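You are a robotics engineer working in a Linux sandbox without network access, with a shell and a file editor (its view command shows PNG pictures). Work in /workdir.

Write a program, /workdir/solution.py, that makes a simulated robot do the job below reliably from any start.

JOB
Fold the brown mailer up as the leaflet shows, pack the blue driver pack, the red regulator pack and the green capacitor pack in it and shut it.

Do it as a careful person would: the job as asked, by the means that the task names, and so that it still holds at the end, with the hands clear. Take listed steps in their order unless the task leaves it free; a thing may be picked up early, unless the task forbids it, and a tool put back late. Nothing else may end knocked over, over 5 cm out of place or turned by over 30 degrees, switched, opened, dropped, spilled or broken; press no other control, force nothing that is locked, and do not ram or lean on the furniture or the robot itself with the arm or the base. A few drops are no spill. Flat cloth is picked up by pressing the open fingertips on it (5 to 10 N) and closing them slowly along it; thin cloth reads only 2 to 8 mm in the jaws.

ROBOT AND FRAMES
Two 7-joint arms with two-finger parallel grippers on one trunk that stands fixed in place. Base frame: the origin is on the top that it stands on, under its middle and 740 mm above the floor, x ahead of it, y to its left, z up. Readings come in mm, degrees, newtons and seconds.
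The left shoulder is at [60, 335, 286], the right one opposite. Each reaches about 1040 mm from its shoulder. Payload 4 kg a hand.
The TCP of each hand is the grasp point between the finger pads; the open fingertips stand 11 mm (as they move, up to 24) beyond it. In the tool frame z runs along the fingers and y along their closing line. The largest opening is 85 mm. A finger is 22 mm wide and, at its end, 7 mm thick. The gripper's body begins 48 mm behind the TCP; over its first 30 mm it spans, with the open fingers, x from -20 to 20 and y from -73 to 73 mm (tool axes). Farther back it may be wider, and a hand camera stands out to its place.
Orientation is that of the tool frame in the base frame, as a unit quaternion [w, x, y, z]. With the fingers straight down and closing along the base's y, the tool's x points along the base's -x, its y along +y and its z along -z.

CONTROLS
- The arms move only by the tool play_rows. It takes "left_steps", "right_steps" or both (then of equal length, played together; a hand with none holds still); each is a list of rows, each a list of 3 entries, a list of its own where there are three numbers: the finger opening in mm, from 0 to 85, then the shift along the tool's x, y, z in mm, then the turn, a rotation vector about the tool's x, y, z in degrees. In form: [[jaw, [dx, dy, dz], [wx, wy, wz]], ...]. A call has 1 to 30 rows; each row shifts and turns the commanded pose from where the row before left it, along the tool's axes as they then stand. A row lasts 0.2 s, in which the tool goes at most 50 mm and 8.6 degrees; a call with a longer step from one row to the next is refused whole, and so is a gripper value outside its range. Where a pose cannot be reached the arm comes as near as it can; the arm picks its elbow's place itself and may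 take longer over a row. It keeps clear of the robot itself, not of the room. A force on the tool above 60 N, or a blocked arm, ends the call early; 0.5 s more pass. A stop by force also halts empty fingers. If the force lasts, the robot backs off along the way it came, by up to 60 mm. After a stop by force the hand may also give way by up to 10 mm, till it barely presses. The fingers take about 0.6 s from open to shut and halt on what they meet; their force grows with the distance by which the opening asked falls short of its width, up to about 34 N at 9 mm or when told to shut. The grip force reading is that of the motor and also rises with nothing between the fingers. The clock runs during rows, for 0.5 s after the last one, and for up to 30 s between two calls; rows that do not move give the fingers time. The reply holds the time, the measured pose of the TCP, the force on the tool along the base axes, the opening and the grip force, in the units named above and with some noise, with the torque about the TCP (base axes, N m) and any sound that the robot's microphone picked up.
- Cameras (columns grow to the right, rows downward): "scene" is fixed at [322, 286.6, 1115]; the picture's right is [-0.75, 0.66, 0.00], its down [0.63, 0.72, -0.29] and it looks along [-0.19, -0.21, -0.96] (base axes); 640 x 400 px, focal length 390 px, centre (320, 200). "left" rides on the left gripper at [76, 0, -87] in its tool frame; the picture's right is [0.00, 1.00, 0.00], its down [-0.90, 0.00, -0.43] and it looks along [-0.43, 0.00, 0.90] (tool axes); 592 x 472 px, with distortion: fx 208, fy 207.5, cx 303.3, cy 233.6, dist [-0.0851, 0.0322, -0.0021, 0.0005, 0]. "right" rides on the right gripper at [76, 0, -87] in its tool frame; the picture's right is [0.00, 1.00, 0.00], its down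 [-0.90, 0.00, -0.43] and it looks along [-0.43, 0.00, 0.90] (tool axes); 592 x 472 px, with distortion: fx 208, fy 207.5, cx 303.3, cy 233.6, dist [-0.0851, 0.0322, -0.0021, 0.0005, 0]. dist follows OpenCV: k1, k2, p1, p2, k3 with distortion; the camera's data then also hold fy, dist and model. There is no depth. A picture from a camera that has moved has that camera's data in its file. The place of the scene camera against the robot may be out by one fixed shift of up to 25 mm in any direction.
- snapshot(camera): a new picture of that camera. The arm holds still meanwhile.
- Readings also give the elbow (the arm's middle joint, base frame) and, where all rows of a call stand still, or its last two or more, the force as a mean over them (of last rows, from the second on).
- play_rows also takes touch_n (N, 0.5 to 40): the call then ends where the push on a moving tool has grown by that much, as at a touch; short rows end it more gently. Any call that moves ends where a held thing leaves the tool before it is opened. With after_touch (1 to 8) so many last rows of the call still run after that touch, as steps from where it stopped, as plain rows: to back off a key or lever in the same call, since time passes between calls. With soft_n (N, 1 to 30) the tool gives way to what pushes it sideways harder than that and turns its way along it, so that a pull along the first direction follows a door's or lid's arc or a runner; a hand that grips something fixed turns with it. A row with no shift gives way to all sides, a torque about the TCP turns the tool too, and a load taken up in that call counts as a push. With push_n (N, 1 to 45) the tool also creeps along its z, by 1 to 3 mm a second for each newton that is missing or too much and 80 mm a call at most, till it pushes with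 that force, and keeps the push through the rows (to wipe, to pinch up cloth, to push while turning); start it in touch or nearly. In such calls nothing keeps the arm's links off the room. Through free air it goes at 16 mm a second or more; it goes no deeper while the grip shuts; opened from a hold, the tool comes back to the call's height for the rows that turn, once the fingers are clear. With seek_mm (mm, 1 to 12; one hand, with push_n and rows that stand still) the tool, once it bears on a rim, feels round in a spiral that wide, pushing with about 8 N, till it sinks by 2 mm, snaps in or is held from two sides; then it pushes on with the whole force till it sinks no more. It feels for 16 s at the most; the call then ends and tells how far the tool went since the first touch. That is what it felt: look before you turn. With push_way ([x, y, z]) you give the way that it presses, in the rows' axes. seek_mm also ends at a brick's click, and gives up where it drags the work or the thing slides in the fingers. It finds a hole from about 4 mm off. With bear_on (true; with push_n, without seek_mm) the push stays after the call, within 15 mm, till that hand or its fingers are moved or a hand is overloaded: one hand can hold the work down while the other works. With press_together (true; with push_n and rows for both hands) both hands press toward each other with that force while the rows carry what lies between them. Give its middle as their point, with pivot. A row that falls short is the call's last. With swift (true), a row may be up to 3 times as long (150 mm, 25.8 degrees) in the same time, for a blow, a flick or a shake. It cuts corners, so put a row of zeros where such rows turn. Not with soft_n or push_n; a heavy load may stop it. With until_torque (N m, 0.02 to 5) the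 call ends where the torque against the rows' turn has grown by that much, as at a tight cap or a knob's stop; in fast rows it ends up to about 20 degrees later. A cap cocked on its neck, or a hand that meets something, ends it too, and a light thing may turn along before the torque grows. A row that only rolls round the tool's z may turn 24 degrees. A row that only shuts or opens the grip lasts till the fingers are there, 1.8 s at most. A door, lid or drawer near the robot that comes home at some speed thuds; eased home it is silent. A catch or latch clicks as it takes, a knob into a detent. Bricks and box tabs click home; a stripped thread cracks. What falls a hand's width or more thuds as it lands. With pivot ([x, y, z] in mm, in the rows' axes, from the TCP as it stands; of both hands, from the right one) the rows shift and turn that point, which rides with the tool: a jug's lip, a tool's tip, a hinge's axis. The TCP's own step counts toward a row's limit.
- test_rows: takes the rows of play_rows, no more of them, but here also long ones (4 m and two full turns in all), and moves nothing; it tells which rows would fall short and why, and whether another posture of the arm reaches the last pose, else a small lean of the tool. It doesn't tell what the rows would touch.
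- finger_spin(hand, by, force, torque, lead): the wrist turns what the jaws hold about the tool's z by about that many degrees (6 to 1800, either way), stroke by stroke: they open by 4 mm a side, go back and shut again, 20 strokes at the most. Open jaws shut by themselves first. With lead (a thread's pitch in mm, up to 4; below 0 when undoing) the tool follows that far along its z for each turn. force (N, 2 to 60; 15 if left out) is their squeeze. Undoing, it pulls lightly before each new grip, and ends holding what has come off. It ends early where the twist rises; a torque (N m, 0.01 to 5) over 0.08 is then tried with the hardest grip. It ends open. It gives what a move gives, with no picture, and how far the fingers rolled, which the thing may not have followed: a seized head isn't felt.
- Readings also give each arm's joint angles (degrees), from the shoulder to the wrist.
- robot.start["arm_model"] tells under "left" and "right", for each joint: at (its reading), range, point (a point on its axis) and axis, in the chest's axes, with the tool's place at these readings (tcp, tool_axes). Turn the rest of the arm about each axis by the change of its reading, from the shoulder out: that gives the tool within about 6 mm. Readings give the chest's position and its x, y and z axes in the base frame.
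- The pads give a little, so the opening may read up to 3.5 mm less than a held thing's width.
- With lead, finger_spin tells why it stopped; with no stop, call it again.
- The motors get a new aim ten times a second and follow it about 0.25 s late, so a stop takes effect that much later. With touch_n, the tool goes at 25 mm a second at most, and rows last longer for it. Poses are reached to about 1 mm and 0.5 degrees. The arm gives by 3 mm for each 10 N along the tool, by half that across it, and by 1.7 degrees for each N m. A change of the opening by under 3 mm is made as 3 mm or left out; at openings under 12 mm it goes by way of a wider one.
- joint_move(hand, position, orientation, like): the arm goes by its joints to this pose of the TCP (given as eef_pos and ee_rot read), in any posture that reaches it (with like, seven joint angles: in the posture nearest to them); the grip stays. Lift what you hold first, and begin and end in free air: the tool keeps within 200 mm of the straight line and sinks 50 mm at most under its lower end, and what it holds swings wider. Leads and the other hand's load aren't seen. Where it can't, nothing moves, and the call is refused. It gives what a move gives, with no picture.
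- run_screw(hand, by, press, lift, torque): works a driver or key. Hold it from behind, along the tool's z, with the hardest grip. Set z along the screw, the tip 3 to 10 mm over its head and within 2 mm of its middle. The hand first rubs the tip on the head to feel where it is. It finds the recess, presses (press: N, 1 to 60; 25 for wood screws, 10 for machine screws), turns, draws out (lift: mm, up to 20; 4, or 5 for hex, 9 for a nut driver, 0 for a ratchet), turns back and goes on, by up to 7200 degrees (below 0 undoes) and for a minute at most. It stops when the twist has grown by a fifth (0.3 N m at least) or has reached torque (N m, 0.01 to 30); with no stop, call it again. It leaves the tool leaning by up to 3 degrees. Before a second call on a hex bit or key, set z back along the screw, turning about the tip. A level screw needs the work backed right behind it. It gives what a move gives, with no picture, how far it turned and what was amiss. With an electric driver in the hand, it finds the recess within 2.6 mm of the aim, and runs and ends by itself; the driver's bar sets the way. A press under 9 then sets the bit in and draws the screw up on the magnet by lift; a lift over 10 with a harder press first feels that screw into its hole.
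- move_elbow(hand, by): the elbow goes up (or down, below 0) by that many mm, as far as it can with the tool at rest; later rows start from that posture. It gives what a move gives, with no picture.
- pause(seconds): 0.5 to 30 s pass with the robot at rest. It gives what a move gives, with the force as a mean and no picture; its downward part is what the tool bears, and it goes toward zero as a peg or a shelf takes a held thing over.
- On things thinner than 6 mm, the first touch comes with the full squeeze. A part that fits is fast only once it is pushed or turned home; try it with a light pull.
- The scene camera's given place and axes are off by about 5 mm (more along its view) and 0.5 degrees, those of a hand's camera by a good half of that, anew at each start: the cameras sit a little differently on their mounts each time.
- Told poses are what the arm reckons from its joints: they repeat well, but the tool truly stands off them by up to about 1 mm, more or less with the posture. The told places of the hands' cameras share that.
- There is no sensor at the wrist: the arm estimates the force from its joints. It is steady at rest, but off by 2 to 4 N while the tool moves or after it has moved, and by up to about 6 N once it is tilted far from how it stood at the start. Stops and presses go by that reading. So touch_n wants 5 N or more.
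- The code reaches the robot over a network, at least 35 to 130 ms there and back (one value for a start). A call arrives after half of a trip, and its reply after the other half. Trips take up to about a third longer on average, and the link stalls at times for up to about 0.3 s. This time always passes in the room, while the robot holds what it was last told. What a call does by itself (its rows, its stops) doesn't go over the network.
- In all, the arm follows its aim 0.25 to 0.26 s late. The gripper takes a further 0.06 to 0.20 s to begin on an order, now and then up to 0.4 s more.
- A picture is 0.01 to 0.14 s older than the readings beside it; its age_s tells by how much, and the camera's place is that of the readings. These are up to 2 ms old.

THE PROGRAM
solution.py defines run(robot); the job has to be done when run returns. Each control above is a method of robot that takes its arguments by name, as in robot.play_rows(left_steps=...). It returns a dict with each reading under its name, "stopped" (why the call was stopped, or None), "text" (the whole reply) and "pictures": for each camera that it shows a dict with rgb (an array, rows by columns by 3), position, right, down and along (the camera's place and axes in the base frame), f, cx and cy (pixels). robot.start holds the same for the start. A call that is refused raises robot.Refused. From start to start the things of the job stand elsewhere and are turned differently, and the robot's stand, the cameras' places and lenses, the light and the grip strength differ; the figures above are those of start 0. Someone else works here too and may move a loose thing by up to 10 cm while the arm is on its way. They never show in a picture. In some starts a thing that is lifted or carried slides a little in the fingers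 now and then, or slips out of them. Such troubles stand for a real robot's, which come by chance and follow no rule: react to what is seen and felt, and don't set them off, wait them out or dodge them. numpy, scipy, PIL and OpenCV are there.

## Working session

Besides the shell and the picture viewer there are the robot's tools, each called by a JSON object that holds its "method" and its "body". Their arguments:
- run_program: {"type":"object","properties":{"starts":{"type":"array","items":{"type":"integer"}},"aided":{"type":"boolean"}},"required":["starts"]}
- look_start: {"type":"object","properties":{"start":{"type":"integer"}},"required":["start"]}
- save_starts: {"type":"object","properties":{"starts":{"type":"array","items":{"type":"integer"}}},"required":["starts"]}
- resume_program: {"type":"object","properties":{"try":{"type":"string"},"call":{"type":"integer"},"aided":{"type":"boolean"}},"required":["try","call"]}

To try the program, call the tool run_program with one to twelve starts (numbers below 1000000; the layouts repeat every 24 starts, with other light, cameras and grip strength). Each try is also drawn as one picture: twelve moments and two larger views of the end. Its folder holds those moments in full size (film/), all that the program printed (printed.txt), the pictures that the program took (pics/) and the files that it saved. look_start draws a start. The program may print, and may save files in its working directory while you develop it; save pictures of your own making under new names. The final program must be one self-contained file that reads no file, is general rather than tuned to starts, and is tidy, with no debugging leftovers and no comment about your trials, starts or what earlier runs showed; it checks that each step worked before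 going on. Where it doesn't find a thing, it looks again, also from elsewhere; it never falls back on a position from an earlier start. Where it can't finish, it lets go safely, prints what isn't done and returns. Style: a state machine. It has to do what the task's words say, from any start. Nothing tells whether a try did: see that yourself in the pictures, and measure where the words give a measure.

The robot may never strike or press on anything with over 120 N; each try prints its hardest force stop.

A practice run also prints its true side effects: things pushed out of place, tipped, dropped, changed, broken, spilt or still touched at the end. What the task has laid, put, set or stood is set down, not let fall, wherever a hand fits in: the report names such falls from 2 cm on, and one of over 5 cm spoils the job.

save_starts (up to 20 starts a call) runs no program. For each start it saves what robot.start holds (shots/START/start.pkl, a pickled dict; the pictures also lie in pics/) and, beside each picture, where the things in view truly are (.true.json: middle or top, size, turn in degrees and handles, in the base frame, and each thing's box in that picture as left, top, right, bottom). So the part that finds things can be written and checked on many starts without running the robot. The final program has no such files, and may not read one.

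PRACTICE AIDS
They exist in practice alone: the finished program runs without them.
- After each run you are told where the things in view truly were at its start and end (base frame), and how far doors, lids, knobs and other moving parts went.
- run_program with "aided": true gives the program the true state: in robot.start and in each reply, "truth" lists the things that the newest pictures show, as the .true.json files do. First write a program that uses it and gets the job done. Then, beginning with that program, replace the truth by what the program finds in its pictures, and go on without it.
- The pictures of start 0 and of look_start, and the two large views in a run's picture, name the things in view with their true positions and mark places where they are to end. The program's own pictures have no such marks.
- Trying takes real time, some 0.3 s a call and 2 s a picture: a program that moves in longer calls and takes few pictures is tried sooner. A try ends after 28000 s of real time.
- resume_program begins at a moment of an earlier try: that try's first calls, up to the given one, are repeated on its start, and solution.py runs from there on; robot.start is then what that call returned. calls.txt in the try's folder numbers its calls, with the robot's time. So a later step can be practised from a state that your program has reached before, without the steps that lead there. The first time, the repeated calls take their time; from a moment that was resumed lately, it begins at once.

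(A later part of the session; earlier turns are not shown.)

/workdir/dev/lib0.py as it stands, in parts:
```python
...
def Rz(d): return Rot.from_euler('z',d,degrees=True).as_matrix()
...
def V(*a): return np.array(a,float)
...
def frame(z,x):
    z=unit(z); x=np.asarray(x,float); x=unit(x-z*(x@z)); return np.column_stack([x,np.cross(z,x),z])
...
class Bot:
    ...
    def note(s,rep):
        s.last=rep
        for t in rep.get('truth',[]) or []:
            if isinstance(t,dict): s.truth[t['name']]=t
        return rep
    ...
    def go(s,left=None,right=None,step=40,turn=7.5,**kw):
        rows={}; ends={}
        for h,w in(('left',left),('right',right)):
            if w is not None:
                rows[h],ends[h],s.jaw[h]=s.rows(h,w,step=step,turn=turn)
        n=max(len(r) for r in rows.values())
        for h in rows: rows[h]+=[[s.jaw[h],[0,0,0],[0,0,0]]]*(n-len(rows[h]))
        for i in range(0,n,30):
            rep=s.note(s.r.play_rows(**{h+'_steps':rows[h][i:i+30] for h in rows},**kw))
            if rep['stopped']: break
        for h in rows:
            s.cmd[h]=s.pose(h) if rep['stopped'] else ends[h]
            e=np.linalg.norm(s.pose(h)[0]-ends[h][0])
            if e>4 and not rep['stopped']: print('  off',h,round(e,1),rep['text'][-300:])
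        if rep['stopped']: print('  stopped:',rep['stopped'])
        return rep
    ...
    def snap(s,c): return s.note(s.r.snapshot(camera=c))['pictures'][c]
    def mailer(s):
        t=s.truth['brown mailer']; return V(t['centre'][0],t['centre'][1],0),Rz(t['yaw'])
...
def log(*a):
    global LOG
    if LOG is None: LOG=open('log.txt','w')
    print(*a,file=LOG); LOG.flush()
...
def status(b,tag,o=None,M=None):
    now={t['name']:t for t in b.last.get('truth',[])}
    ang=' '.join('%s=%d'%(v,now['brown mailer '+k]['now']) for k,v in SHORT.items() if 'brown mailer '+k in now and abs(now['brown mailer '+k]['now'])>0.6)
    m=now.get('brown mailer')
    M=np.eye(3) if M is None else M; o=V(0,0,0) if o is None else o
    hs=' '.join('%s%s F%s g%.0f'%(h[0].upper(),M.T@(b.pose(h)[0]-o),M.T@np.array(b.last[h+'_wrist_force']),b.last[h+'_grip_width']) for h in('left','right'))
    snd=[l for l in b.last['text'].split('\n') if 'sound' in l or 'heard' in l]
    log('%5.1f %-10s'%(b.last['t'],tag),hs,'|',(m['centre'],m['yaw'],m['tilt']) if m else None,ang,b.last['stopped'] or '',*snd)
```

```bash
cd /workdir; cat $(ls -d runs/*|tail -1)/log.txt
```

```text
  3.2 a          L[162.3   0.4 220.9] F[-0.1 -0.4 -2.5] g0 R[ -69.6 -150.3  174.5] F[-1.7  2.   0.2] g0 | ([326.0, -115.0, 2.0], 73.0, 0)  
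dict_keys(['stopped', 'text', 't', 'left_eef_pos', 'left_ee_rot', 'left_wrist_force', 'left_moment', 'left_grip_width', 'left_grasp_force', 'left_joint angles', 'left_elbow', 'right_eef_pos', 'right_ee_rot', 'right_wrist_force', 'right_moment', 'right_grip_width', 'right_grasp_force', 'right_joint angles', 'right_elbow', "left joints allow a turn about the tool's z of", "right joints allow a turn about the tool's z of", 'chest position', 'chest axes', 'truth', 'pictures']) dict_keys([])
  4.8 a          L[81.3 10.4 40.9] F[-1.8 -0.4 -1.6] g0 R[ -69.9 -150.5  174.6] F[-2.1  0.6  1.2] g0 | ([326.0, -115.0, 2.0], 73.0, 0)  
  6.4 touch      L[81.8 10.4 25.6] F[-0.9  0.8  1.3] g0 R[ -70.  -150.6  174.6] F[-1.9  0.9  1.2] g0 | ([326.0, -115.0, 2.0], 73.0, 0)  stopped in row 1 (left hand): the force on the tool changed by as much as was asked; the commanded pose now lies on the row's line, as far along as the tool got
  7.9 a          L[81.8 10.4 25.7] F[-1.5  0.9  0.7] g0 R[ -70.7 -146.    39.8] F[ 0.6  0.5 -0.4] g0 | ([326.0, -115.0, 2.0], 73.0, 0)  
  9.7 touch      L[81.9 10.3 25.8] F[-1.9  0.5 -0.1] g0 R[ -70.5 -145.9   24. ] F[-1.2  0.7  0.7] g0 | ([326.0, -115.0, 2.0], 73.0, 0)  stopped in row 1 (right hand): the force on the tool changed by as much as was asked; the commanded pose now lies on the row's line, as far along as the tool got
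t: 9.7
left_eef_pos: [340.1, -33.7, 25.8]
left_ee_rot: [-0.038, 0.143, 0.955, -0.256]
left_wrist_force: [-1.0, -1.7, -0.1]
left_moment: [0.23, -0.3, 0.0]
left_grip_width: 0.0
left_grasp_force: 15.5
left_joint angles: [5.6, 52.7, -41.3, 116.7, 14.5, 10.8, 151.6]
left_elbow: [391.0, 305.0, 544.0]
right_eef_pos: [444.9, -225.1, 24.0]
right_ee_rot: [0.0, 0.146, 0.989, -0.001]
right_wrist_force: [-1.0, -0.9, 0.7]
right_moment: [0.09, -0.05, 0.1]
right_grip_width: 0.0
right_grasp_force: 17.3
right_joint angles: [52.2, 51.1, 57.1, 117.0, -60.5, 48.5, -155.4]
right_elbow: [268.9, -72.9, 546.1]
right joints allow a turn about the tool's z of: [30.0, -360.0]
chest position: [0.1, -0.2, 285.6]
chest axes: [[1.0, 0.0, 0.0], [0.0, 1.0, 0.0], [0.0, 0.0, 1.0]]
stopped in row 1 (right hand): the force on the tool changed by as much as was asked; the commanded pose now lies on the row's line, as far along as the tool got
 10.5 a          L[81.9 10.3 25.8] F[-2.   0.4 -0.3] g0 R[ -69.4 -144.5   24.6] F[-0.2  1.2 -2.1] g0 | ([326.0, -115.0, 2.0], 73.0, 0)  
 11.2 y-139      L[81.9 10.3 25.8] F[-1.9  0.5 -0.3] g0 R[ -70.1 -139.2   25.2] F[-0.9  1.9 -1.1] g0 | ([326.0, -115.0, 2.0], 73.0, 0)  
 11.9 y-137      L[81.9 10.3 25.9] F[-1.9  0.4 -0.5] g0 R[ -69.4 -136.7   24.6] F[-0.8  0.7 -0.9] g0 | ([326.0, -115.0, 2.0], 73.0, 0)  
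 12.7 y-135      L[81.9 10.4 25.9] F[-2.   0.7 -0.3] g0 R[ -70.4 -135.1   24.8] F[-0.6  0.6 -0.9] g0 | ([325.0, -115.0, 2.0], 73.0, 0)  
 13.4 y-133      L[81.9 10.3 25.8] F[-1.9  0.5 -0.3] g0 R[ -69.6 -132.4   24.5] F[ 1.  -0.5 -1.3] g0 | ([323.0, -114.0, 2.0], 72.0, 0)  
 14.2 a5         L[81.9 10.3 25.8] F[-2.   0.4 -0.2] g0 R[ -69.7 -132.4   29.9] F[-0.9  3.  -1. ] g0 | ([323.0, -114.0, 2.0], 72.0, 0)  
 14.9 a10        L[81.9 10.3 25.8] F[-2.   0.3 -0.3] g0 R[ -69.8 -132.6   36. ] F[ 0.3  2.2 -3.8] g0 | ([323.0, -114.0, 2.0], 72.0, 0)  
 15.7 a20        L[81.9 10.3 25.8] F[-2.1  0.3 -0.2] g0 R[ -69.6 -129.2   46.6] F[-0.7  2.8 -2. ] g0 | ([323.0, -114.0, 2.0], 72.0, 0)  
 16.4 a30        L[81.9 10.3 25.8] F[-2.   0.3 -0.3] g0 R[ -70.1 -124.4   55.6] F[-0.6  0.6 -0.5] g0 | ([323.0, -114.0, 2.0], 72.0, 0)  
```

```bash
cd /workdir; python3 - <<'EOF'
s=open('dev/lib0.py').read()
s=s.replace("        s.last=rep\n","        s.last={**s.last,**rep}\n")
s=s.replace("if rep['stopped']: print('  stopped:',rep['stopped'])","if rep['stopped']: log('  stopped:',rep['stopped'][:110])")
s=s.replace("print('  off'","log('  off'")
s=s.replace("ang,b.last['stopped'] or '',*snd)","ang,*snd)")
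open('dev/lib0.py','w').write(s)
EOF
cat > solution.py <<'EOF'
import sys; sys.path.insert(0,'/workdir/dev')
from lib0 import *
def run(robot):
    b=Bot(robot)
    o,M=b.mailer()
    W=lambda *p:o+M@V(*p)
    def tip(p,R,jaw=0): return (W(*p)-M@R@V(0,0,24),M@R,jaw)
    st=lambda t:status(b,t,o,M)
    RL=frame(V(-0.5,0,-0.866),V(0,1,0))
    RR=frame(V(0,0,-1),V(0,1,0))
    b.go(left=[tip((150,0,200),RL),tip((70,30,20),RL)],right=[tip((-70,-150,150),RR),tip((-70,-145,15),RR)]); st('a')
    b.go(left=[tip((70,30,0),RL)],step=5); st('press')
    b.go(right=[tip((-70,-145,0.5),RR)],step=5); st('a')
    for y in(-137,-135,-133,-131):
        b.go(right=[tip((-70,y,0.5),RR)]); st('y%d'%y)
    for a in(3,6,10,20,30):
        r=61; c,s=np.cos(np.radians(a)),np.sin(np.radians(a))
        b.go(right=[tip((-70,-59-11-r*c,0.7+r*s),RR)]); st('a%d'%a)
    b.snap('scene'); st('snap')
    b.snap('right'); st('snap')
    b.snap('left'); st('snap')
    b.go(right=[tip((-70,-150,40),RR)]); st('release')
EOF
```

```text
(no output)
```

{"method": "run_program", "body": {"starts": [15], "aided": true}}

```text
start 15: the program ran to its end; ended at 14 s after 16 calls; force stops 0; side effects: spares box is still touched; picture: runs/006_start15/film.png
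truly, at the start (base frame, mm): brown mailer middle [326.0, -115.0, 2.0], turned 73.0 degrees; blue driver pack middle [369.0, -366.0, 11.0], turned -146.0 degrees; brown mailer inside top [322.0, -114.0, 3.0], turned 73.0 degrees; red regulator pack middle [290.0, 200.0, 11.0], turned 14.0 degrees; green capacitor pack middle [230.0, -424.0, 11.0], turned 29.0 degrees; brown mailer right front ear middle [448.0, -25.0, 2.0], turned to -0.0 degrees (shut 90.0, open 0.0); brown mailer right wall top middle [375.0, 47.0, 2.0], turned to 0.0 degrees (shut 90.0, open 0.0); brown mailer right inner wall middle [385.0, 82.0, 2.0], turned to 0.0 degrees (shut 90.0, open 0.0); brown mailer right outer wall middle [364.0, 12.0, 2.0], turned to -0.0 degrees (shut 90.0, open 0.0); brown mailer front wall middle [414.0, -141.0, 2.0], turned to 0.0 degrees (shut 90.0, open 0.0); brown mailer right back ear middle [274.0, 28.0, 2.0], turned to 0.0 degrees (shut 90.0, open 0.0); brown mailer left front ear middle [378.0, -257.0, 2.0], turned to -0.0 degrees (shut 90.0, open 0.0); brown mailer back wall middle [237.0, -88.0, 2.0], turned to -0.0 degrees (shut 90.0, open 0.0)
truly, at the end (base frame, mm): brown mailer middle [323.0, -115.0, 2.0], turned 72.0 degrees; blue driver pack middle [369.0, -366.0, 11.0], turned -146.0 degrees; brown mailer inside top [319.0, -114.0, 3.0], turned 72.0 degrees; red regulator pack middle [290.0, 200.0, 11.0], turned 14.0 degrees; green capacitor pack middle [230.0, -424.0, 11.0], turned 29.0 degrees; brown mailer right outer wall middle [364.0, 10.0, 2.0], turned to 0.0 degrees (shut 90.0, open 0.0); brown mailer right back ear middle [275.0, 29.0, 2.0], turned to 0.0 degrees (shut 90.0, open 0.0); brown mailer right wall top middle [376.0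, 45.0, 2.0], turned to -0.0 degrees (shut 90.0, open 0.0); brown mailer left front ear middle [371.0, -259.0, 2.0], turned to 0.0 degrees (shut 90.0, open 0.0); brown mailer back wall middle [235.0, -86.0, 2.0], turned to 0.0 degrees (shut 90.0, open 0.0); brown mailer front wall middle [411.0, -144.0, 2.0], turned to 0.9 degrees (shut 90.0, open 0.0); brown mailer right front ear middle [448.0, -29.0, 2.0], turned to 0.0 degrees (shut 90.0, open 0.0); brown mailer right inner wall middle [387.0, 80.0, 2.0], turned to -0.0 degrees (shut 90.0, open 0.0); brown mailer right lid wing middle [184.0, 49.0, 2.0], turned to 0.0 degrees (shut 90.0, open 0.0); brown mailer lid middle [149.0, -58.0, 2.0], turned to -0.0 degrees (shut 90.0, open 0.0); brown mailer left outer wall middle [281.0, -241.0, 2.0], turned to -0.0 degrees (shut 90.0, open 0.0)
truly, parts that move: brown mailer right front ear turns from 90 (shut) to 0 (open) degrees: -0 at the start, -0 to -0 on the way, 0 at the end; brown mailer right wall top turns from 90 (shut) to 0 (open) degrees: 0 at the start, 0 to 0 on the way, -0 at the end; brown mailer right inner wall turns from 90 (shut) to 0 (open) degrees: 0 at the start, 0 to 0 on the way, -0 at the end; brown mailer right outer wall turns from 90 (shut) to 0 (open) degrees: -0 at the start, -0 to -0 on the way, 0 at the end; brown mailer front wall turns from 90 (shut) to 0 (open) degrees: 0 at the start, 0 to 1.8 on the way, 0.9 at the end; brown mailer right back ear turns from 90 (shut) to 0 (open) degrees: 0 at the start, 0 to 0 on the way, 0 at the end; brown mailer left front ear turns from 90 (shut) to 0 (open) degrees: -0 at the start, -0 to -0 on the way, 0 at the end; brown mailer back wall turns from 90 (shut) to 0 (open) degrees: -0 at the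 start, -0 to -0 on the way, 0 at the end
```

```bash
cd /workdir; cat $(ls -d runs/*|tail -1)/log.txt
```

```text
  4.2 a          L[81.6 30.1 40.7] F[-0.1 -1.  -1.6] g0 R[ -70.1 -145.8   39.8] F[ 0.5  2.  -1.7] g0 | ([326.0, -115.0, 2.0], 73.0, 0) 
  off left 4.1 : 0.0
right_grasp_force: 16.8
right_joint angles: [53.6, 49.6, 59.2, 116.6, -58.1, 50.3, -157.2]
right_elbow: [259.1, -74.0, 554.0]
left joints allow a turn about the tool's z of: [80.0, -360.0]
chest position: [0.1, -0.2, 285.6]
chest axes: [[1.0, 0.0, 0.0001], [0.0, 1.0, 0.0], [-0.0001, 0.0, 1.0]]
  5.5 press      L[81.5 29.5 24.8] F[1.  0.1 8.6] g0 R[ -69.9 -145.6   40.1] F[ 0.3  1.9 -1.8] g0 | ([326.0, -115.0, 2.0], 73.0, 0) 
  6.7 a          L[81.6 29.4 24.8] F[ 1.1 -0.1  8.8] g0 R[ -69.5 -145.5   25.5] F[ 0.2  2.7 -0.8] g0 | ([326.0, -115.0, 2.0], 73.0, 0) 
  7.4 y-137      L[81.6 29.4 24.8] F[ 1.  -0.1  8.8] g0 R[ -70.  -137.3   25.6] F[-1.8  1.8 -0.1] g0 | ([326.0, -115.0, 2.0], 73.0, 0) 
  8.2 y-135      L[81.6 29.4 24.8] F[ 1.  -0.1  8.8] g0 R[ -70.3 -136.5   25.5] F[-3.3 -1.1  0.1] g0 | ([326.0, -115.0, 2.0], 73.0, 0) 
  8.9 y-133      L[81.4 29.6 24.8] F[ 0.8 -0.1  8.8] g0 R[ -70.7 -135.2   25.9] F[-3.1 -2.6  0.4] g0 | ([325.0, -115.0, 2.0], 73.0, 0) 
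  9.7 y-131      L[81.4 29.7 24.8] F[0.7 0.1 8.8] g0 R[ -70.4 -134.7   25.8] F[-3.3 -3.6  0.5] g0 | ([325.0, -115.0, 2.0], 73.0, 0) 
 10.4 a3         L[81.3 30.  24.8] F[0.6 0.4 8.8] g0 R[ -70.4 -132.9   28.3] F[-1.8 -2.  -2.5] g0 | ([323.0, -115.0, 2.0], 72.0, 0) F=1
 11.2 a6         L[81.  30.2 24.6] F[0.4 0.4 8.9] g0 R[ -69.8 -130.3   31.7] F[-1.1  2.8 -1.3] g0 | ([323.0, -115.0, 2.0], 72.0, 0) F=0
 11.9 a10        L[81.  30.2 24.6] F[0.4 0.4 9. ] g0 R[ -69.6 -130.8   35.8] F[-2.2  2.5 -1.4] g0 | ([323.0, -115.0, 2.0], 72.0, 0) F=0
 12.6 a20        L[81.  30.2 24.6] F[0.4 0.3 8.9] g0 R[ -69.9 -127.6   45.8] F[-0.7  1.3 -3.4] g0 | ([323.0, -115.0, 2.0], 72.0, 0) F=0
 13.5 a30        L[81.  30.2 24.6] F[0.4 0.3 9. ] g0 R[ -69.6 -122.9   55.8] F[-1.   0.8 -1.8] g0 | ([323.0, -115.0, 2.0], 72.0, 0) F=0
 13.5 snap       L[81.  30.2 24.6] F[0.4 0.3 9. ] g0 R[ -69.6 -122.9   55.8] F[-1.   0.8 -1.8] g0 | ([323.0, -115.0, 2.0], 72.0, 0) F=0
 13.5 snap       L[81.  30.2 24.6] F[0.4 0.3 9. ] g0 R[ -69.6 -122.9   55.8] F[-1.   0.8 -1.8] g0 | ([323.0, -115.0, 2.0], 72.0, 0) F=0
 13.5 snap       L[81.  30.2 24.6] F[0.4 0.3 9. ] g0 R[ -69.6 -122.9   55.8] F[-1.   0.8 -1.8] g0 | ([323.0, -115.0, 2.0], 72.0, 0) F=0
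 14.4 release    L[80.9 30.2 24.6] F[0.4 0.5 8.8] g0 R[ -70.1 -150.4   64.8] F[ 0.   3.  -0.5] g0 | ([323.0, -115.0, 2.0], 72.0, 0) F=0
```

```bash
cd /workdir; python3 - <<'EOF'
s=open('dev/lib0.py').read()
s=s.replace("if e>4 and not rep['stopped']: log('  off',h,round(e,1),rep['text'][-300:])","if e>10 and not rep['stopped']: log('  off',h,round(e,1),rep['text'].split('chest axes')[1][60:])")
open('dev/lib0.py','w').write(s)
EOF
cat > solution.py <<'EOF'
import sys; sys.path.insert(0,'/workdir/dev')
from lib0 import *
def run(robot):
    b=Bot(robot)
    o,M=b.mailer()
    W=lambda *p:o+M@V(*p)
    def tip(p,R,jaw=0): return (W(*p)-M@R@V(0,0,24),M@R,jaw)
    st=lambda t:status(b,t,o,M)
    RL=frame(V(-0.5,0,-0.866),V(0,1,0))
    RR=frame(V(0,0,-1),V(0,1,0))
    b.go(left=[tip((150,50,200),RL),tip((-40,50,20),RL)],right=[tip((-40,-190,150),RR),tip((-40,-145,15),RR)]); st('a')
    b.go(left=[tip((-40,50,-4),RL)],step=5); st('press')
    b.go(right=[tip((-40,-143,-0.5),RR)],step=5); st('a')
    for y in(-137,-134,-131,-129):
        b.go(right=[tip((-40,y,-0.5),RR)]); st('y%d'%y)
    for a in(2,4,6,10,20,30):
        r=59; c,s=np.cos(np.radians(a)),np.sin(np.radians(a))
        b.go(right=[tip((-40,-59-11-r*c,-0.5+r*s),RR)]); st('a%d'%a)
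    b.snap('scene'); st('snap')
    b.snap('right'); st('snap')
    b.snap('left'); st('snap')
    b.go(right=[tip((-40,-150,40),RR)]); st('release')
EOF
```

```text
(no output)
```

{"method": "run_program", "body": {"starts": [15], "aided": true}}

```text
start 15: the program ran to its end; ended at 15 s after 17 calls; force stops 0; side effects: spares box is still touched; spares box back is still touched; picture: runs/007_start15/film.png
truly, at the start (base frame, mm): brown mailer middle [326.0, -115.0, 2.0], turned 73.0 degrees; blue driver pack middle [369.0, -366.0, 11.0], turned -146.0 degrees; brown mailer inside top [322.0, -114.0, 3.0], turned 73.0 degrees; red regulator pack middle [290.0, 200.0, 11.0], turned 14.0 degrees; green capacitor pack middle [230.0, -424.0, 11.0], turned 29.0 degrees; brown mailer right front ear middle [448.0, -25.0, 2.0], turned to -0.0 degrees (shut 90.0, open 0.0); brown mailer right wall top middle [375.0, 47.0, 2.0], turned to 0.0 degrees (shut 90.0, open 0.0); brown mailer right inner wall middle [385.0, 82.0, 2.0], turned to 0.0 degrees (shut 90.0, open 0.0); brown mailer right outer wall middle [364.0, 12.0, 2.0], turned to -0.0 degrees (shut 90.0, open 0.0); brown mailer front wall middle [414.0, -141.0, 2.0], turned to 0.0 degrees (shut 90.0, open 0.0); brown mailer right back ear middle [274.0, 28.0, 2.0], turned to 0.0 degrees (shut 90.0, open 0.0); brown mailer left front ear middle [378.0, -257.0, 2.0], turned to -0.0 degrees (shut 90.0, open 0.0); brown mailer back wall middle [237.0, -88.0, 2.0], turned to -0.0 degrees (shut 90.0, open 0.0)
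truly, at the end (base frame, mm): brown mailer middle [323.0, -115.0, 2.0], turned 73.0 degrees; blue driver pack middle [369.0, -366.0, 11.0], turned -146.0 degrees; brown mailer inside top [319.0, -114.0, 3.0], turned 73.0 degrees; red regulator pack middle [290.0, 200.0, 11.0], turned 14.0 degrees; green capacitor pack middle [230.0, -424.0, 11.0], turned 29.0 degrees; brown mailer back wall middle [234.0, -88.0, 2.0], turned to 0.0 degrees (shut 90.0, open 0.0); brown mailer front wall middle [411.0, -142.0, 3.0], turned to 2.8 degrees (shut 90.0, open 0.0); brown mailer left back ear middle [201.0, -205.0, 2.0], turned to 0.0 degrees (shut 90.0, open 0.0); brown mailer left outer wall middle [285.0, -241.0, 2.0], turned to 0.4 degrees (shut 90.0, open 0.0); brown mailer left front ear middle [375.0, -258.0, 3.0], turned to -0.0 degrees (shut 90.0, open 0.0); brown mailer lid middle [148.0, -62.0, 2.0], turned to 0.1 degrees (shut 90.0, open 0.0); brown mailer left wall top middle [274.0, -277.0, 2.0], turned to -0.0 degrees (shut 90.0, open 0.0); brown mailer right back ear middle [271.0, 27.0, 2.0], turned to 0.0 degrees (shut 90.0, open 0.0); brown mailer left lid wing middle [115.0, -169.0, 2.0], turned to 0.0 degrees (shut 90.0, open 0.0); brown mailer right outer wall middle [361.0, 11.0, 2.0], turned to 0.2 degrees (shut 90.0, open 0.0); brown mailer right front ear middle [446.0, -26.0, 3.0], turned to -0.0 degrees (shut 90.0, open 0.0)
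truly, parts that move: brown mailer right front ear turns from 90 (shut) to 0 (open) degrees: -0 at the start, -0 to -0 on the way, -0 at the end; brown mailer right wall top turns from 90 (shut) to 0 (open) degrees: 0 at the start, 0 to 0 on the way, 0 at the end; brown mailer right inner wall turns from 90 (shut) to 0 (open) degrees: 0 at the start, 0 to 0 on the way, 0 at the end; brown mailer right outer wall turns from 90 (shut) to 0 (open) degrees: -0 at the start, -0 to 0.2 on the way, 0.2 at the end; brown mailer front wall turns from 90 (shut) to 0 (open) degrees: 0 at the start, 0 to 20 on the way, 2.8 at the end; brown mailer right back ear turns from 90 (shut) to 0 (open) degrees: 0 at the start, 0 to 0 on the way, 0 at the end; brown mailer left front ear turns from 90 (shut) to 0 (open) degrees: -0 at the start, -0 to -0 on the way, -0 at the end; brown mailer back wall turns from 90 (shut) to 0 (open) degrees: -0 at the start, -0 to 2.7 on the way, 0 at the end
```

```bash
cd /workdir; cat $(ls -d runs/*|tail -1)/log.txt
```

```text
  4.2 a          L[-27.5  50.7  40.8] F[-0.2 -0.3 -0.6] g0 R[ -39.9 -145.1   39.5] F[ 1.1  1.4 -0.6] g0 | ([326.0, -115.0, 2.0], 73.0, 0) 
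  5.7 press      L[-27.3  49.7  25. ] F[ 3.9  2.8 16.2] g0 R[ -39.8 -145.3   39.9] F[ 1.1  1.4 -0.5] g0 | ([326.0, -115.0, 2.0], 73.0, 0) 
  7.1 a          L[-27.3  49.6  24.9] F[ 3.8  2.5 16.2] g0 R[ -39.7 -143.8   24. ] F[-0.9 -0.1  0. ] g0 | ([326.0, -115.0, 2.0], 73.0, 0) 
  7.8 y-137      L[-27.3  49.6  24.9] F[ 3.6  2.5 16.1] g0 R[ -39.4 -136.9   24.1] F[-0.3 -0.3  0.3] g0 | ([326.0, -115.0, 2.0], 73.0, 0) 
  8.6 y-134      L[-27.4  49.6  24.9] F[ 3.6  2.5 16.1] g0 R[ -39.7 -136.5   24.4] F[-0.7 -2.5 -0.6] g0 | ([326.0, -115.0, 2.0], 73.0, 0) 
  9.3 y-131      L[-27.4  49.6  24.9] F[ 3.5  2.4 16.1] g0 R[ -39.8 -136.2   24.9] F[ 0.8 -7.  -0.3] g0 | ([326.0, -115.0, 2.0], 73.0, 0) F=0
 10.1 y-129      L[-27.9  49.9  24.6] F[ 3.4  3.3 15.8] g0 R[ -40.5 -134.4   25.3] F[-1.6 -9.8 -1. ] g0 | ([324.0, -115.0, 2.0], 73.0, 0) F=0
 10.8 a2         L[-27.9  49.9  24.3] F[ 3.3  3.5 15.8] g0 R[ -40.3 -134.5   26.6] F[-2.1 -8.3 -2. ] g0 | ([324.0, -115.0, 2.0], 73.0, 0) F=2
 11.5 a4         L[-27.9  50.   24.3] F[ 3.3  3.6 15.8] g0 R[ -40.6 -134.3   28.8] F[-2.1 -8.1 -4.8] g0 | ([324.0, -115.0, 2.0], 73.0, 0) F=3
 12.3 a6         L[-27.9  50.   24.3] F[ 3.2  3.7 15.8] g0 R[ -40.5 -134.    30.9] F[-0.3 -7.9 -3.1] g0 | ([324.0, -115.0, 2.0], 73.0, 0) F=5
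 13.0 a10        L[-28.   50.1  24.5] F[ 3.2  3.8 16.1] g0 R[ -40.3 -133.6   35.1] F[-1.8 -7.7 -4.5] g0 | ([324.0, -115.0, 2.0], 73.0, 1) F=7 B=0
 13.8 a20        L[-28.1  50.6  24.6] F[ 3.   4.6 17.2] g0 R[ -41.  -131.6   44.8] F[-1.6 -8.  -2.1] g0 | ([323.0, -115.0, 4.0], 73.0, 2) F=11 B=2
 14.5 a30        L[-28.2  50.9  24.8] F[ 2.8  4.8 17.2] g0 R[ -41.2 -128.8   55. ] F[-0.8 -9.2 -1.2] g0 | ([323.0, -115.0, 4.0], 73.0, 3) F=19 B=2
 14.5 snap       L[-28.2  50.9  24.8] F[ 2.8  4.8 17.2] g0 R[ -41.2 -128.8   55. ] F[-0.8 -9.2 -1.2] g0 | ([323.0, -115.0, 4.0], 73.0, 3) F=19 B=2
 14.5 snap       L[-28.2  50.9  24.8] F[ 2.8  4.8 17.2] g0 R[ -41.2 -128.8   55. ] F[-0.8 -9.2 -1.2] g0 | ([323.0, -115.0, 4.0], 73.0, 2) F=19 B=2
 14.5 snap       L[-28.2  50.9  24.8] F[ 2.8  4.8 17.2] g0 R[ -41.2 -128.8   55. ] F[-0.8 -9.2 -1.2] g0 | ([323.0, -115.0, 4.0], 73.0, 2) F=20 B=2
 15.4 release    L[-28.2  50.7  24.2] F[ 2.4  4.8 15.7] g0 R[ -40.  -149.6   65.1] F[-3.1  3.  -0.6] g0 | ([323.0, -115.0, 2.0], 73.0, 0) F=2
```

```bash
cd /workdir; cat > solution.py <<'EOF'
import sys; sys.path.insert(0,'/workdir/dev')
from lib0 import *
def run(robot):
    b=Bot(robot)
    o,M=V(323,-115,0),Rz(73)
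    W=lambda *p:o+M@V(*p)
    def tip(p,R,jaw=0): return (W(*p)-M@R@V(0,0,24),M@R,jaw)
    st=lambda t:status(b,t,o,M)
    RL=frame(V(-0.5,0,-0.866),V(0,1,0))
    RR=frame(V(0,0,-1),V(0,1,0))
    b.snap('scene');b.snap('right');b.snap('left')
    st('start')
    def at(a):
        c,s=np.cos(np.radians(a)),np.sin(np.radians(a))
        if a<90: return tip((-40,-59-67*c-1.5*s-11,min(50,67*s-15)),RR)
        return tip((-40,-59-52*c-1.5*s-11,1.5+52*s-1.5*c),RR)
    b.go(right=[tip((-40,-124,38),RR)]); st('up')
    b.go(right=[at(45)],step=8); st('45')
    b.go(right=[tip((-40,-137,10),RR)]); st('rel')
    for a in(70,90,110,130):
        b.go(right=[at(x) for x in range(40,a+1,10)]); st('at%d'%a)
        if a==90:
            b.note(robot.pause(seconds=1)); st('hold')
        b.go(right=[at(x) for x in range(a,39,-10)]+[tip((-40,-137,15),RR)]); st('rel')
        if a>=90:
            b.note(robot.pause(seconds=4)); st('wait')
EOF
tail -5 runs/007_start15/calls.txt
```

```text
13 14.5 s play_rows
14 14.6 s snapshot
15 14.6 s snapshot
16 14.7 s snapshot
17 15.4 s play_rows
```

{"method": "resume_program", "body": {"try": "007_start15", "call": 13, "aided": true}}

```text
start 15: the program ran to its end; ended at 48 s after 18 calls; force stops 0; side effects: spares box is still touched; spares box front is still touched; picture: runs/008_start15/film.png
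truly, at the start (base frame, mm): brown mailer middle [326.0, -115.0, 2.0], turned 73.0 degrees; blue driver pack middle [369.0, -366.0, 11.0], turned -146.0 degrees; brown mailer inside top [322.0, -114.0, 3.0], turned 73.0 degrees; red regulator pack middle [290.0, 200.0, 11.0], turned 14.0 degrees; green capacitor pack middle [230.0, -424.0, 11.0], turned 29.0 degrees; brown mailer right front ear middle [448.0, -25.0, 2.0], turned to -0.0 degrees (shut 90.0, open 0.0); brown mailer right wall top middle [375.0, 47.0, 2.0], turned to 0.0 degrees (shut 90.0, open 0.0); brown mailer right inner wall middle [385.0, 82.0, 2.0], turned to 0.0 degrees (shut 90.0, open 0.0); brown mailer right outer wall middle [364.0, 12.0, 2.0], turned to -0.0 degrees (shut 90.0, open 0.0); brown mailer front wall middle [414.0, -141.0, 2.0], turned to 0.0 degrees (shut 90.0, open 0.0); brown mailer right back ear middle [274.0, 28.0, 2.0], turned to 0.0 degrees (shut 90.0, open 0.0); brown mailer left front ear middle [378.0, -257.0, 2.0], turned to -0.0 degrees (shut 90.0, open 0.0); brown mailer back wall middle [237.0, -88.0, 2.0], turned to -0.0 degrees (shut 90.0, open 0.0)
truly, at the end (base frame, mm): brown mailer middle [319.0, -114.0, 2.0], turned 74.0 degrees; blue driver pack middle [369.0, -366.0, 11.0], turned -146.0 degrees; brown mailer inside top [315.0, -113.0, 3.0], turned 74.0 degrees; red regulator pack middle [290.0, 200.0, 11.0], turned 14.0 degrees; green capacitor pack middle [230.0, -424.0, 11.0], turned 29.0 degrees; brown mailer back wall middle [230.0, -88.0, 2.0], turned to 0.1 degrees (shut 90.0, open 0.0); brown mailer front wall middle [407.0, -140.0, 7.0], turned to 9.0 degrees (shut 90.0, open 0.0); brown mailer left front ear middle [372.0, -256.0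, 7.0], turned to -0.0 degrees (shut 90.0, open 0.0); brown mailer left back ear middle [197.0, -205.0, 2.0], turned to 0.2 degrees (shut 90.0, open 0.0); brown mailer left outer wall middle [282.0, -241.0, 2.0], turned to 0.2 degrees (shut 90.0, open 0.0); brown mailer lid middle [143.0, -63.0, 2.0], turned to -0.1 degrees (shut 90.0, open 0.0); brown mailer left wall top middle [271.0, -276.0, 2.0], turned to -0.0 degrees (shut 90.0, open 0.0); brown mailer right back ear middle [266.0, 28.0, 2.0], turned to 0.0 degrees (shut 90.0, open 0.0); brown mailer left lid wing middle [111.0, -170.0, 2.0], turned to 0.0 degrees (shut 90.0, open 0.0); brown mailer right outer wall middle [356.0, 12.0, 2.0], turned to 0.6 degrees (shut 90.0, open 0.0); brown mailer right front ear middle [440.0, -24.0, 7.0], turned to -0.0 degrees (shut 90.0, open 0.0)
truly, parts that move: brown mailer right front ear turns from 90 (shut) to 0 (open) degrees: -0 at the start, -0 to -0 on the way, -0 at the end; brown mailer right wall top turns from 90 (shut) to 0 (open) degrees: 0 at the start, 0 to 0 on the way, 0 at the end; brown mailer right inner wall turns from 90 (shut) to 0 (open) degrees: 0 at the start, 0 to 0 on the way, 0 at the end; brown mailer right outer wall turns from 90 (shut) to 0 (open) degrees: -0 at the start, -0 to 0.6 on the way, 0.6 at the end; brown mailer front wall turns from 90 (shut) to 0 (open) degrees: 0 at the start, 0 to 35.9 on the way, 9 at the end; brown mailer right back ear turns from 90 (shut) to 0 (open) degrees: 0 at the start, 0 to 0 on the way, 0 at the end; brown mailer left front ear turns from 90 (shut) to 0 (open) degrees: -0 at the start, -0 to -0 on the way, -0 at the end; brown mailer back wall turns from 90 (shut) to 0 (open) degrees: -0 at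 the start, -0 to 2.7 on the way, 0.1 at the end
```

```bash
cd /workdir; cat $(ls -d runs/*|tail -1)/log.txt
```

```text
 14.5 start      L[-27.6  48.3  25. ] F[ 2.8  4.8 17.2] g0 R[ -40.2 -131.5   55. ] F[-0.8 -9.2 -1.2] g0 | ([323.0, -115.0, 4.0], 73.0, 2) F=20 B=2
 15.4 up         L[-27.6  48.3  24.4] F[ 2.1  4.6 16.4] g0 R[ -40.2 -124.    63.7] F[-5.1 -9.4  1.2] g0 | ([323.0, -115.0, 2.0], 73.0, 0) F=35
 16.2 45         L[-28.5  48.1  24.3] F[ 0.1  4.4 16.5] g0 R[ -38.8 -111.5   55.1] F[ 1.3 -0.4 -0.1] g0 | ([319.0, -114.0, 2.0], 74.0, 0) F=12
 16.9 rel        L[-28.5  48.1  24.2] F[ 0.2  4.4 16.7] g0 R[ -38.6 -129.3   32.7] F[-2.2  3.   2.1] g0 | ([319.0, -114.0, 2.0], 74.0, 0) F=5
 18.3 at70       L[-28.5  48.   24.2] F[ 0.2  4.1 16.7] g0 R[-38.4 -86.5  71.3] F[-1.2  0.4 -0.3] g0 | ([319.0, -114.0, 2.0], 74.0, 0) F=9
 19.8 rel        L[-28.6  47.9  24.2] F[ 0.   4.1 16.5] g0 R[ -38.7 -129.9   37.5] F[-1.3  1.5  0.5] g0 | ([319.0, -114.0, 2.0], 74.0, 0) F=9
 21.6 at90       L[-28.6  47.9  24.2] F[ 0.   4.  16.7] g0 R[-39.1 -64.9  77.1] F[-1.1  1.3 -3. ] g0 | ([319.0, -114.0, 2.0], 74.0, 0) F=9
 23.1 hold       L[-28.5  47.8  24.2] F[-0.1  4.1 16.5] g0 R[-39.4 -64.8  77.1] F[-1.1  1.2 -2.8] g0 | ([319.0, -114.0, 2.0], 74.0, 0) F=9
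 25.1 rel        L[-28.6  47.8  24.3] F[-0.1  4.  16.5] g0 R[ -38.8 -128.9   37.3] F[-1.2  1.7 -1.7] g0 | ([319.0, -114.0, 2.0], 74.0, 0) F=9
 29.6 wait       L[-28.7  47.7  24.2] F[-0.2  3.8 16.4] g0 R[ -38.8 -128.9   37.3] F[-1.4  1.8 -1.5] g0 | ([319.0, -114.0, 2.0], 74.0, 0) F=9
 31.7 at110      L[-28.7  47.6  24.2] F[-0.4  3.6 16.4] g0 R[-39.1 -46.8  75.4] F[-1.2 -1.2 -1.1] g0 | ([319.0, -114.0, 2.0], 74.0, 0) F=9
 34.1 rel        L[-28.7  47.6  24.3] F[-0.2  3.5 16.2] g0 R[ -39.  -129.7   36.9] F[-0.9  2.2  1.5] g0 | ([319.0, -114.0, 2.0], 74.0, 0) F=8
 38.6 wait       L[-28.7  47.5  24.2] F[-0.4  3.3 16.2] g0 R[ -38.8 -129.5   37.4] F[-1.1  2.3  1.8] g0 | ([319.0, -114.0, 2.0], 74.0, 0) F=9
 41.2 at130      L[-28.7  47.5  24.2] F[-0.4  3.2 16.2] g0 R[-39.1 -30.5  66.9] F[-1.6  0.9 -0.4] g0 | ([319.0, -114.0, 2.0], 74.0, 0) F=9
 43.9 rel        L[-28.6  47.3  24.6] F[-0.4  3.3 16.1] g0 R[ -39.1 -129.2   37.1] F[-0.8  1.3  0. ] g0 | ([319.0, -114.0, 2.0], 74.0, 0) F=8
 48.5 wait       L[-28.6  47.2  24.6] F[-0.4  3.1 16.2] g0 R[ -39.  -129.    37.5] F[-0.7  1.  -0.1] g0 | ([319.0, -114.0, 2.0], 74.0, 0) F=9
```

```bash
cd /workdir; python3 -m pip list 2>/dev/null | head -30 | tr '\n' ' '; which gcc cc; cat > solution.py <<'EOF'
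import sys; sys.path.insert(0,'/workdir/dev')
from lib0 import *
def run(robot):
    b=Bot(robot)
    o,M=V(319,-114,0),Rz(74)
    W=lambda *p:o+M@V(*p)
    def tip(p,R,jaw=0): return (W(*p)-M@R@V(0,0,24),M@R,jaw)
    st=lambda t:status(b,t,o,M)
    RR=frame(V(0,0,-1),V(0,1,0))
    b.snap('scene');b.snap('right');b.snap('left')
    st('start')
    def at(a):
        c,s=np.cos(np.radians(a)),np.sin(np.radians(a))
        if a<90: return tip((-40,-59-67*c-1.5*s-11,max(0.5,min(48,67*s-10-a/4))),RR)
        return tip((-40,-59-50*c-1.5*s-11,1.5+50*s-1.5*c),RR)
    b.go(right=[tip((-40,-145,38),RR),tip((-40,-145,0.5),RR)]); st('up')
    for a in(10,20,30,40,50):
        w=at(a); b.go(right=[(w[0]+M@V(0,2.5,0),w[1])]); st('at%d'%a)
    b.go(right=[tip((-40,-140,3),RR)]); st('rel')
    for a in(70,90,110,130,150):
        b.go(right=[at(x) for x in range(20,a+1,10)]); st('at%d'%a)
        if a==90:
            b.note(robot.pause(seconds=1)); st('hold')
        b.go(right=[at(x) for x in range(a,19,-10)]+[tip((-40,-137,3),RR)]); st('rel')
        if a in(90,150):
            b.note(robot.pause(seconds=4)); st('wait')
EOF
```

```text
which: no gcc in (/usr/local/sbin:/usr/local/bin:/usr/sbin:/usr/bin:/sbin:/bin)
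which: no cc in (/usr/local/sbin:/usr/local/bin:/usr/sbin:/usr/bin:/sbin:/bin)
```

{"method": "resume_program", "body": {"try": "008_start15", "call": 19, "aided": true}}

```text
start 15: the program ran to its end; ended at 60 s after 23 calls; force stops 0; side effects: spares box is still touched; picture: runs/009_start15/film.png
truly, at the start (base frame, mm): brown mailer middle [326.0, -115.0, 2.0], turned 73.0 degrees; blue driver pack middle [369.0, -366.0, 11.0], turned -146.0 degrees; brown mailer inside top [322.0, -114.0, 3.0], turned 73.0 degrees; red regulator pack middle [290.0, 200.0, 11.0], turned 14.0 degrees; green capacitor pack middle [230.0, -424.0, 11.0], turned 29.0 degrees; brown mailer right front ear middle [448.0, -25.0, 2.0], turned to -0.0 degrees (shut 90.0, open 0.0); brown mailer right wall top middle [375.0, 47.0, 2.0], turned to 0.0 degrees (shut 90.0, open 0.0); brown mailer right inner wall middle [385.0, 82.0, 2.0], turned to 0.0 degrees (shut 90.0, open 0.0); brown mailer right outer wall middle [364.0, 12.0, 2.0], turned to -0.0 degrees (shut 90.0, open 0.0); brown mailer front wall middle [414.0, -141.0, 2.0], turned to 0.0 degrees (shut 90.0, open 0.0); brown mailer right back ear middle [274.0, 28.0, 2.0], turned to 0.0 degrees (shut 90.0, open 0.0); brown mailer left front ear middle [378.0, -257.0, 2.0], turned to -0.0 degrees (shut 90.0, open 0.0); brown mailer back wall middle [237.0, -88.0, 2.0], turned to -0.0 degrees (shut 90.0, open 0.0)
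truly, at the end (base frame, mm): brown mailer middle [319.0, -114.0, 2.0], turned 74.0 degrees; blue driver pack middle [369.0, -366.0, 11.0], turned -146.0 degrees; brown mailer inside top [315.0, -113.0, 3.0], turned 74.0 degrees; red regulator pack middle [290.0, 200.0, 11.0], turned 14.0 degrees; green capacitor pack middle [230.0, -424.0, 11.0], turned 29.0 degrees; brown mailer back wall middle [230.0, -88.0, 2.0], turned to 0.0 degrees (shut 90.0, open 0.0); brown mailer front wall middle [385.0, -134.0, 33.0], turned to 72.3 degrees (shut 90.0, open 0.0); brown mailer left front ear middle [352.0, -250.0, 32.0], turned to -3.8 degrees (shut 90.0, open 0.0); brown mailer left back ear middle [197.0, -205.0, 2.0], turned to 0.2 degrees (shut 90.0, open 0.0); brown mailer left outer wall middle [282.0, -241.0, 2.0], turned to 0.1 degrees (shut 90.0, open 0.0); brown mailer lid middle [143.0, -63.0, 2.0], turned to -0.0 degrees (shut 90.0, open 0.0); brown mailer left wall top middle [271.0, -276.0, 2.0], turned to -0.0 degrees (shut 90.0, open 0.0); brown mailer right back ear middle [266.0, 28.0, 2.0], turned to 0.0 degrees (shut 90.0, open 0.0); brown mailer left lid wing middle [111.0, -170.0, 2.0], turned to 0.0 degrees (shut 90.0, open 0.0); brown mailer right outer wall middle [356.0, 12.0, 2.0], turned to 0.0 degrees (shut 90.0, open 0.0); brown mailer right front ear middle [421.0, -18.0, 32.0], turned to -3.8 degrees (shut 90.0, open 0.0)
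truly, parts that move: brown mailer right front ear turns from 90 (shut) to 0 (open) degrees: -0 at the start, -12.2 to -0 on the way, -3.8 at the end; brown mailer right wall top turns from 90 (shut) to 0 (open) degrees: 0 at the start, 0 to 0 on the way, 0 at the end; brown mailer right inner wall turns from 90 (shut) to 0 (open) degrees: 0 at the start, 0 to 0 on the way, 0 at the end; brown mailer right outer wall turns from 90 (shut) to 0 (open) degrees: -0 at the start, -0 to 0.6 on the way, 0 at the end; brown mailer front wall turns from 90 (shut) to 0 (open) degrees: 0 at the start, 0 to 141.8 on the way, 72.3 at the end; brown mailer right back ear turns from 90 (shut) to 0 (open) degrees: 0 at the start, 0 to 0 on the way, 0 at the end; brown mailer left front ear turns from 90 (shut) to 0 (open) degrees: -0 at the start, -12.2 to -0 on the way, -3.8 at the end; brown mailer back wall turns from 90 (shut) to 0 (open) degrees: -0 at the start, -0 to 2.7 on the way, 0 at the end
```

```bash
cd /workdir; cat $(ls -d runs/*|tail -1)/log.txt; head -22 runs/008_start15/calls.txt | tail -10
```

```text
 16.9 start      L[-27.5  44.5  24.3] F[ 0.3  4.4 16.7] g0 R[ -40.8 -132.9   32.8] F[-2.1  3.   2.1] g0 | ([319.0, -114.0, 2.0], 74.0, 0) F=5
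 18.0 up         L[-27.5  44.5  24.3] F[ 0.1  4.1 16.6] g0 R[ -40.3 -144.6   24.1] F[-0.7  2.3 -0.4] g0 | ([319.0, -114.0, 2.0], 74.0, 0) F=9
 18.8 at10       L[-27.5  44.4  24.3] F[ 0.2  4.2 16.6] g0 R[ -40.7 -135.1   24.6] F[ 0.4 -4.8 -1.4] g0 | ([319.0, -114.0, 2.0], 74.0, 0) F=10
 19.5 at20       L[-27.5  44.4  24.3] F[ 0.2  4.1 16.7] g0 R[ -40.6 -133.6   32.2] F[-1.5 -3.1 -2.9] g0 | ([319.0, -114.0, 2.0], 74.0, 0) F=16
 20.3 at30       L[-27.6  44.4  24.3] F[ 0.1  4.1 16.6] g0 R[ -40.5 -130.4   40.4] F[-3.6 -6.3 -1.2] g0 | ([319.0, -114.0, 2.0], 74.0, 0) F=23
 21.1 at40       L[-27.6  44.5  24.3] F[ 0.1  4.1 16.6] g0 R[ -40.3 -125.8   49.3] F[ -0.  -11.5   0.8] g0 | ([319.0, -114.0, 2.0], 74.0, 0) F=32
 21.9 at50       L[-27.6  44.6  24.3] F[ 0.1  4.4 16.7] g0 R[ -40.4 -120.4   56.5] F[ -1.5 -13.3   5.9] g0 | ([319.0, -114.0, 2.0], 74.0, 0) F=40
 22.6 rel        L[-27.6  44.7  24.3] F[ 0.1  4.5 16.7] g0 R[ -39.8 -139.5   26.9] F[0.4 1.9 0.7] g0 | ([318.0, -114.0, 2.0], 74.0, 0) F=16
 24.4 at70       L[-27.7  44.6  24.3] F[ 0.1  4.3 16.7] g0 R[-39.9 -95.9  61. ] F[-0.  -2.5  2.2] g0 | ([318.0, -114.0, 2.0], 74.0, 0) F=67
 26.3 rel        L[-27.7  44.6  24.3] F[ 0.   4.3 16.5] g0 R[ -40.2 -136.8   26.9] F[-2.3  2.8  0.1] g0 | ([319.0, -114.0, 2.0], 74.0, 0) F=31
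 28.4 at90       L[-27.7  44.6  24.5] F[ 0.1  4.4 17. ] g0 R[-40.  -71.7  75. ] F[-0.8 -1.1 -3.5] g0 | ([318.0, -114.0, 2.0], 74.0, 1) F=87 B=0
 30.0 hold       L[-27.7  44.6  24.5] F[ 0.1  4.4 16.9] g0 R[-40.  -71.7  74.9] F[-0.6 -0.8 -3.5] g0 | ([319.0, -114.0, 2.0], 74.0, 1) F=88 B=0
 32.4 rel        L[-27.7  44.5  24.3] F[-0.1  4.1 16.5] g0 R[ -39.8 -136.8   26.8] F[-1.2  2.  -1.7] g0 | ([319.0, -114.0, 2.0], 74.0, 0) F=45
 36.9 wait       L[-27.8  44.4  24.3] F[-0.2  3.9 16.5] g0 R[ -39.8 -136.9   26.8] F[-1.   1.9 -1.5] g0 | ([319.0, -114.0, 2.0], 74.0, 0) F=45
 39.4 at110      L[-27.8  44.4  24.5] F[-0.2  3.9 16.6] g0 R[-40.3 -54.9  72.5] F[-0.5 -4.4 -0.7] g0 | ([319.0, -114.0, 2.0], 74.0, 1) F=108
 42.2 rel        L[-27.9  44.2  24.3] F[-0.3  3.8 16.2] g0 R[ -40.5 -137.4   27. ] F[-0.3  3.6 -0.5] g0 | ([319.0, -114.0, 2.0], 74.0, 0) F=53
 45.1 at130      L[-27.9  44.2  24.3] F[-0.3  3.7 16.3] g0 R[-39.6 -39.4  65.6] F[-0.1 -2.4 -0.4] g0 | ([319.0, -114.0, 2.0], 74.0, 0) F=128
 48.3 rel        L[-27.8  44.1  24.4] F[-0.3  3.7 16.2] g0 R[ -39.9 -137.    26.1] F[-1.2  2.6 -0.4] g0 | ([319.0, -114.0, 2.0], 74.0, 0) F=64
 51.6 at150      L[-27.9  44.1  24.3] F[-0.5  3.5 16. ] g0 R[-39.8 -31.2  56.8] F[-4.5 -5.6 11.9] g0 | ([319.0, -114.0, 2.0], 74.0, 0) F=141 lfe=-12 rfe=-12
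 55.2 rel        L[-27.9  44.   24.4] F[-0.5  3.4 16.2] g0 R[ -40.5 -136.9   26.7] F[-1.3  4.   0.4] g0 | ([319.0, -114.0, 2.0], 74.0, 0) F=72 lfe=-3 rfe=-3
 59.7 wait       L[-27.8  43.7  24.3] F[-0.5  3.3 16.2] g0 R[ -40.4 -136.7   27. ] F[-1.2  3.9  0.5] g0 | ([319.0, -114.0, 2.0], 74.0, 0) F=72 lfe=-3 rfe=-3
13 14.5 s play_rows
14 14.6 s snapshot
15 14.6 s snapshot
16 14.7 s snapshot
17 15.4 s play_rows
18 16.2 s play_rows
19 16.9 s play_rows
20 18.3 s play_rows
21 19.8 s play_rows
22 21.6 s play_rows
```

```bash
cd /workdir; grep -n "" runs/009_start15/calls.txt | tail -12 | tr '\n' ';'; cat > solution.py <<'EOF'
import sys; sys.path.insert(0,'/workdir/dev')
from lib0 import *
def run(robot):
    b=Bot(robot)
    o,M=V(319,-114,0),Rz(74)
    W=lambda *p:o+M@V(*p)
    def tip(p,R,jaw=0): return (W(*p)-M@R@V(0,0,24),M@R,jaw)
    st=lambda t:status(b,t,o,M)
    RR=frame(V(0,0,-1),V(0,1,0))
    b.snap('scene');b.snap('right');b.snap('left')
    st('start')
    def at(a):
        c,s=np.cos(np.radians(a)),np.sin(np.radians(a))
        if a<90: return tip((-40,-59-67*c-1.5*s-11,max(0.5,min(48,67*s-10-a/4))),RR)
        return tip((-40,-59-50*c-1.5*s-11,1.5+50*s-1.5*c),RR)
    for T in(0,0,2,5,15,0):
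        b.go(right=[at(x) for x in range(50,131,10)]); st('at')
        if T: b.note(robot.pause(seconds=T)); st('hold%d'%T)
        b.go(right=[at(x) for x in range(130,49,-10)]); st('rel')
    b.note(robot.pause(seconds=10)); st('wait')
EOF
```

```text
31:31 26.3 s play_rows;32:32 28.4 s play_rows;33:33 30.0 s pause;34:34 32.4 s play_rows;35:35 36.9 s pause;36:36 39.4 s play_rows;37:37 42.2 s play_rows;38:38 45.1 s play_rows;39:39 48.3 s play_rows;40:40 51.6 s play_rows;41:41 55.2 s play_rows;42:42 59.7 s pause;
```

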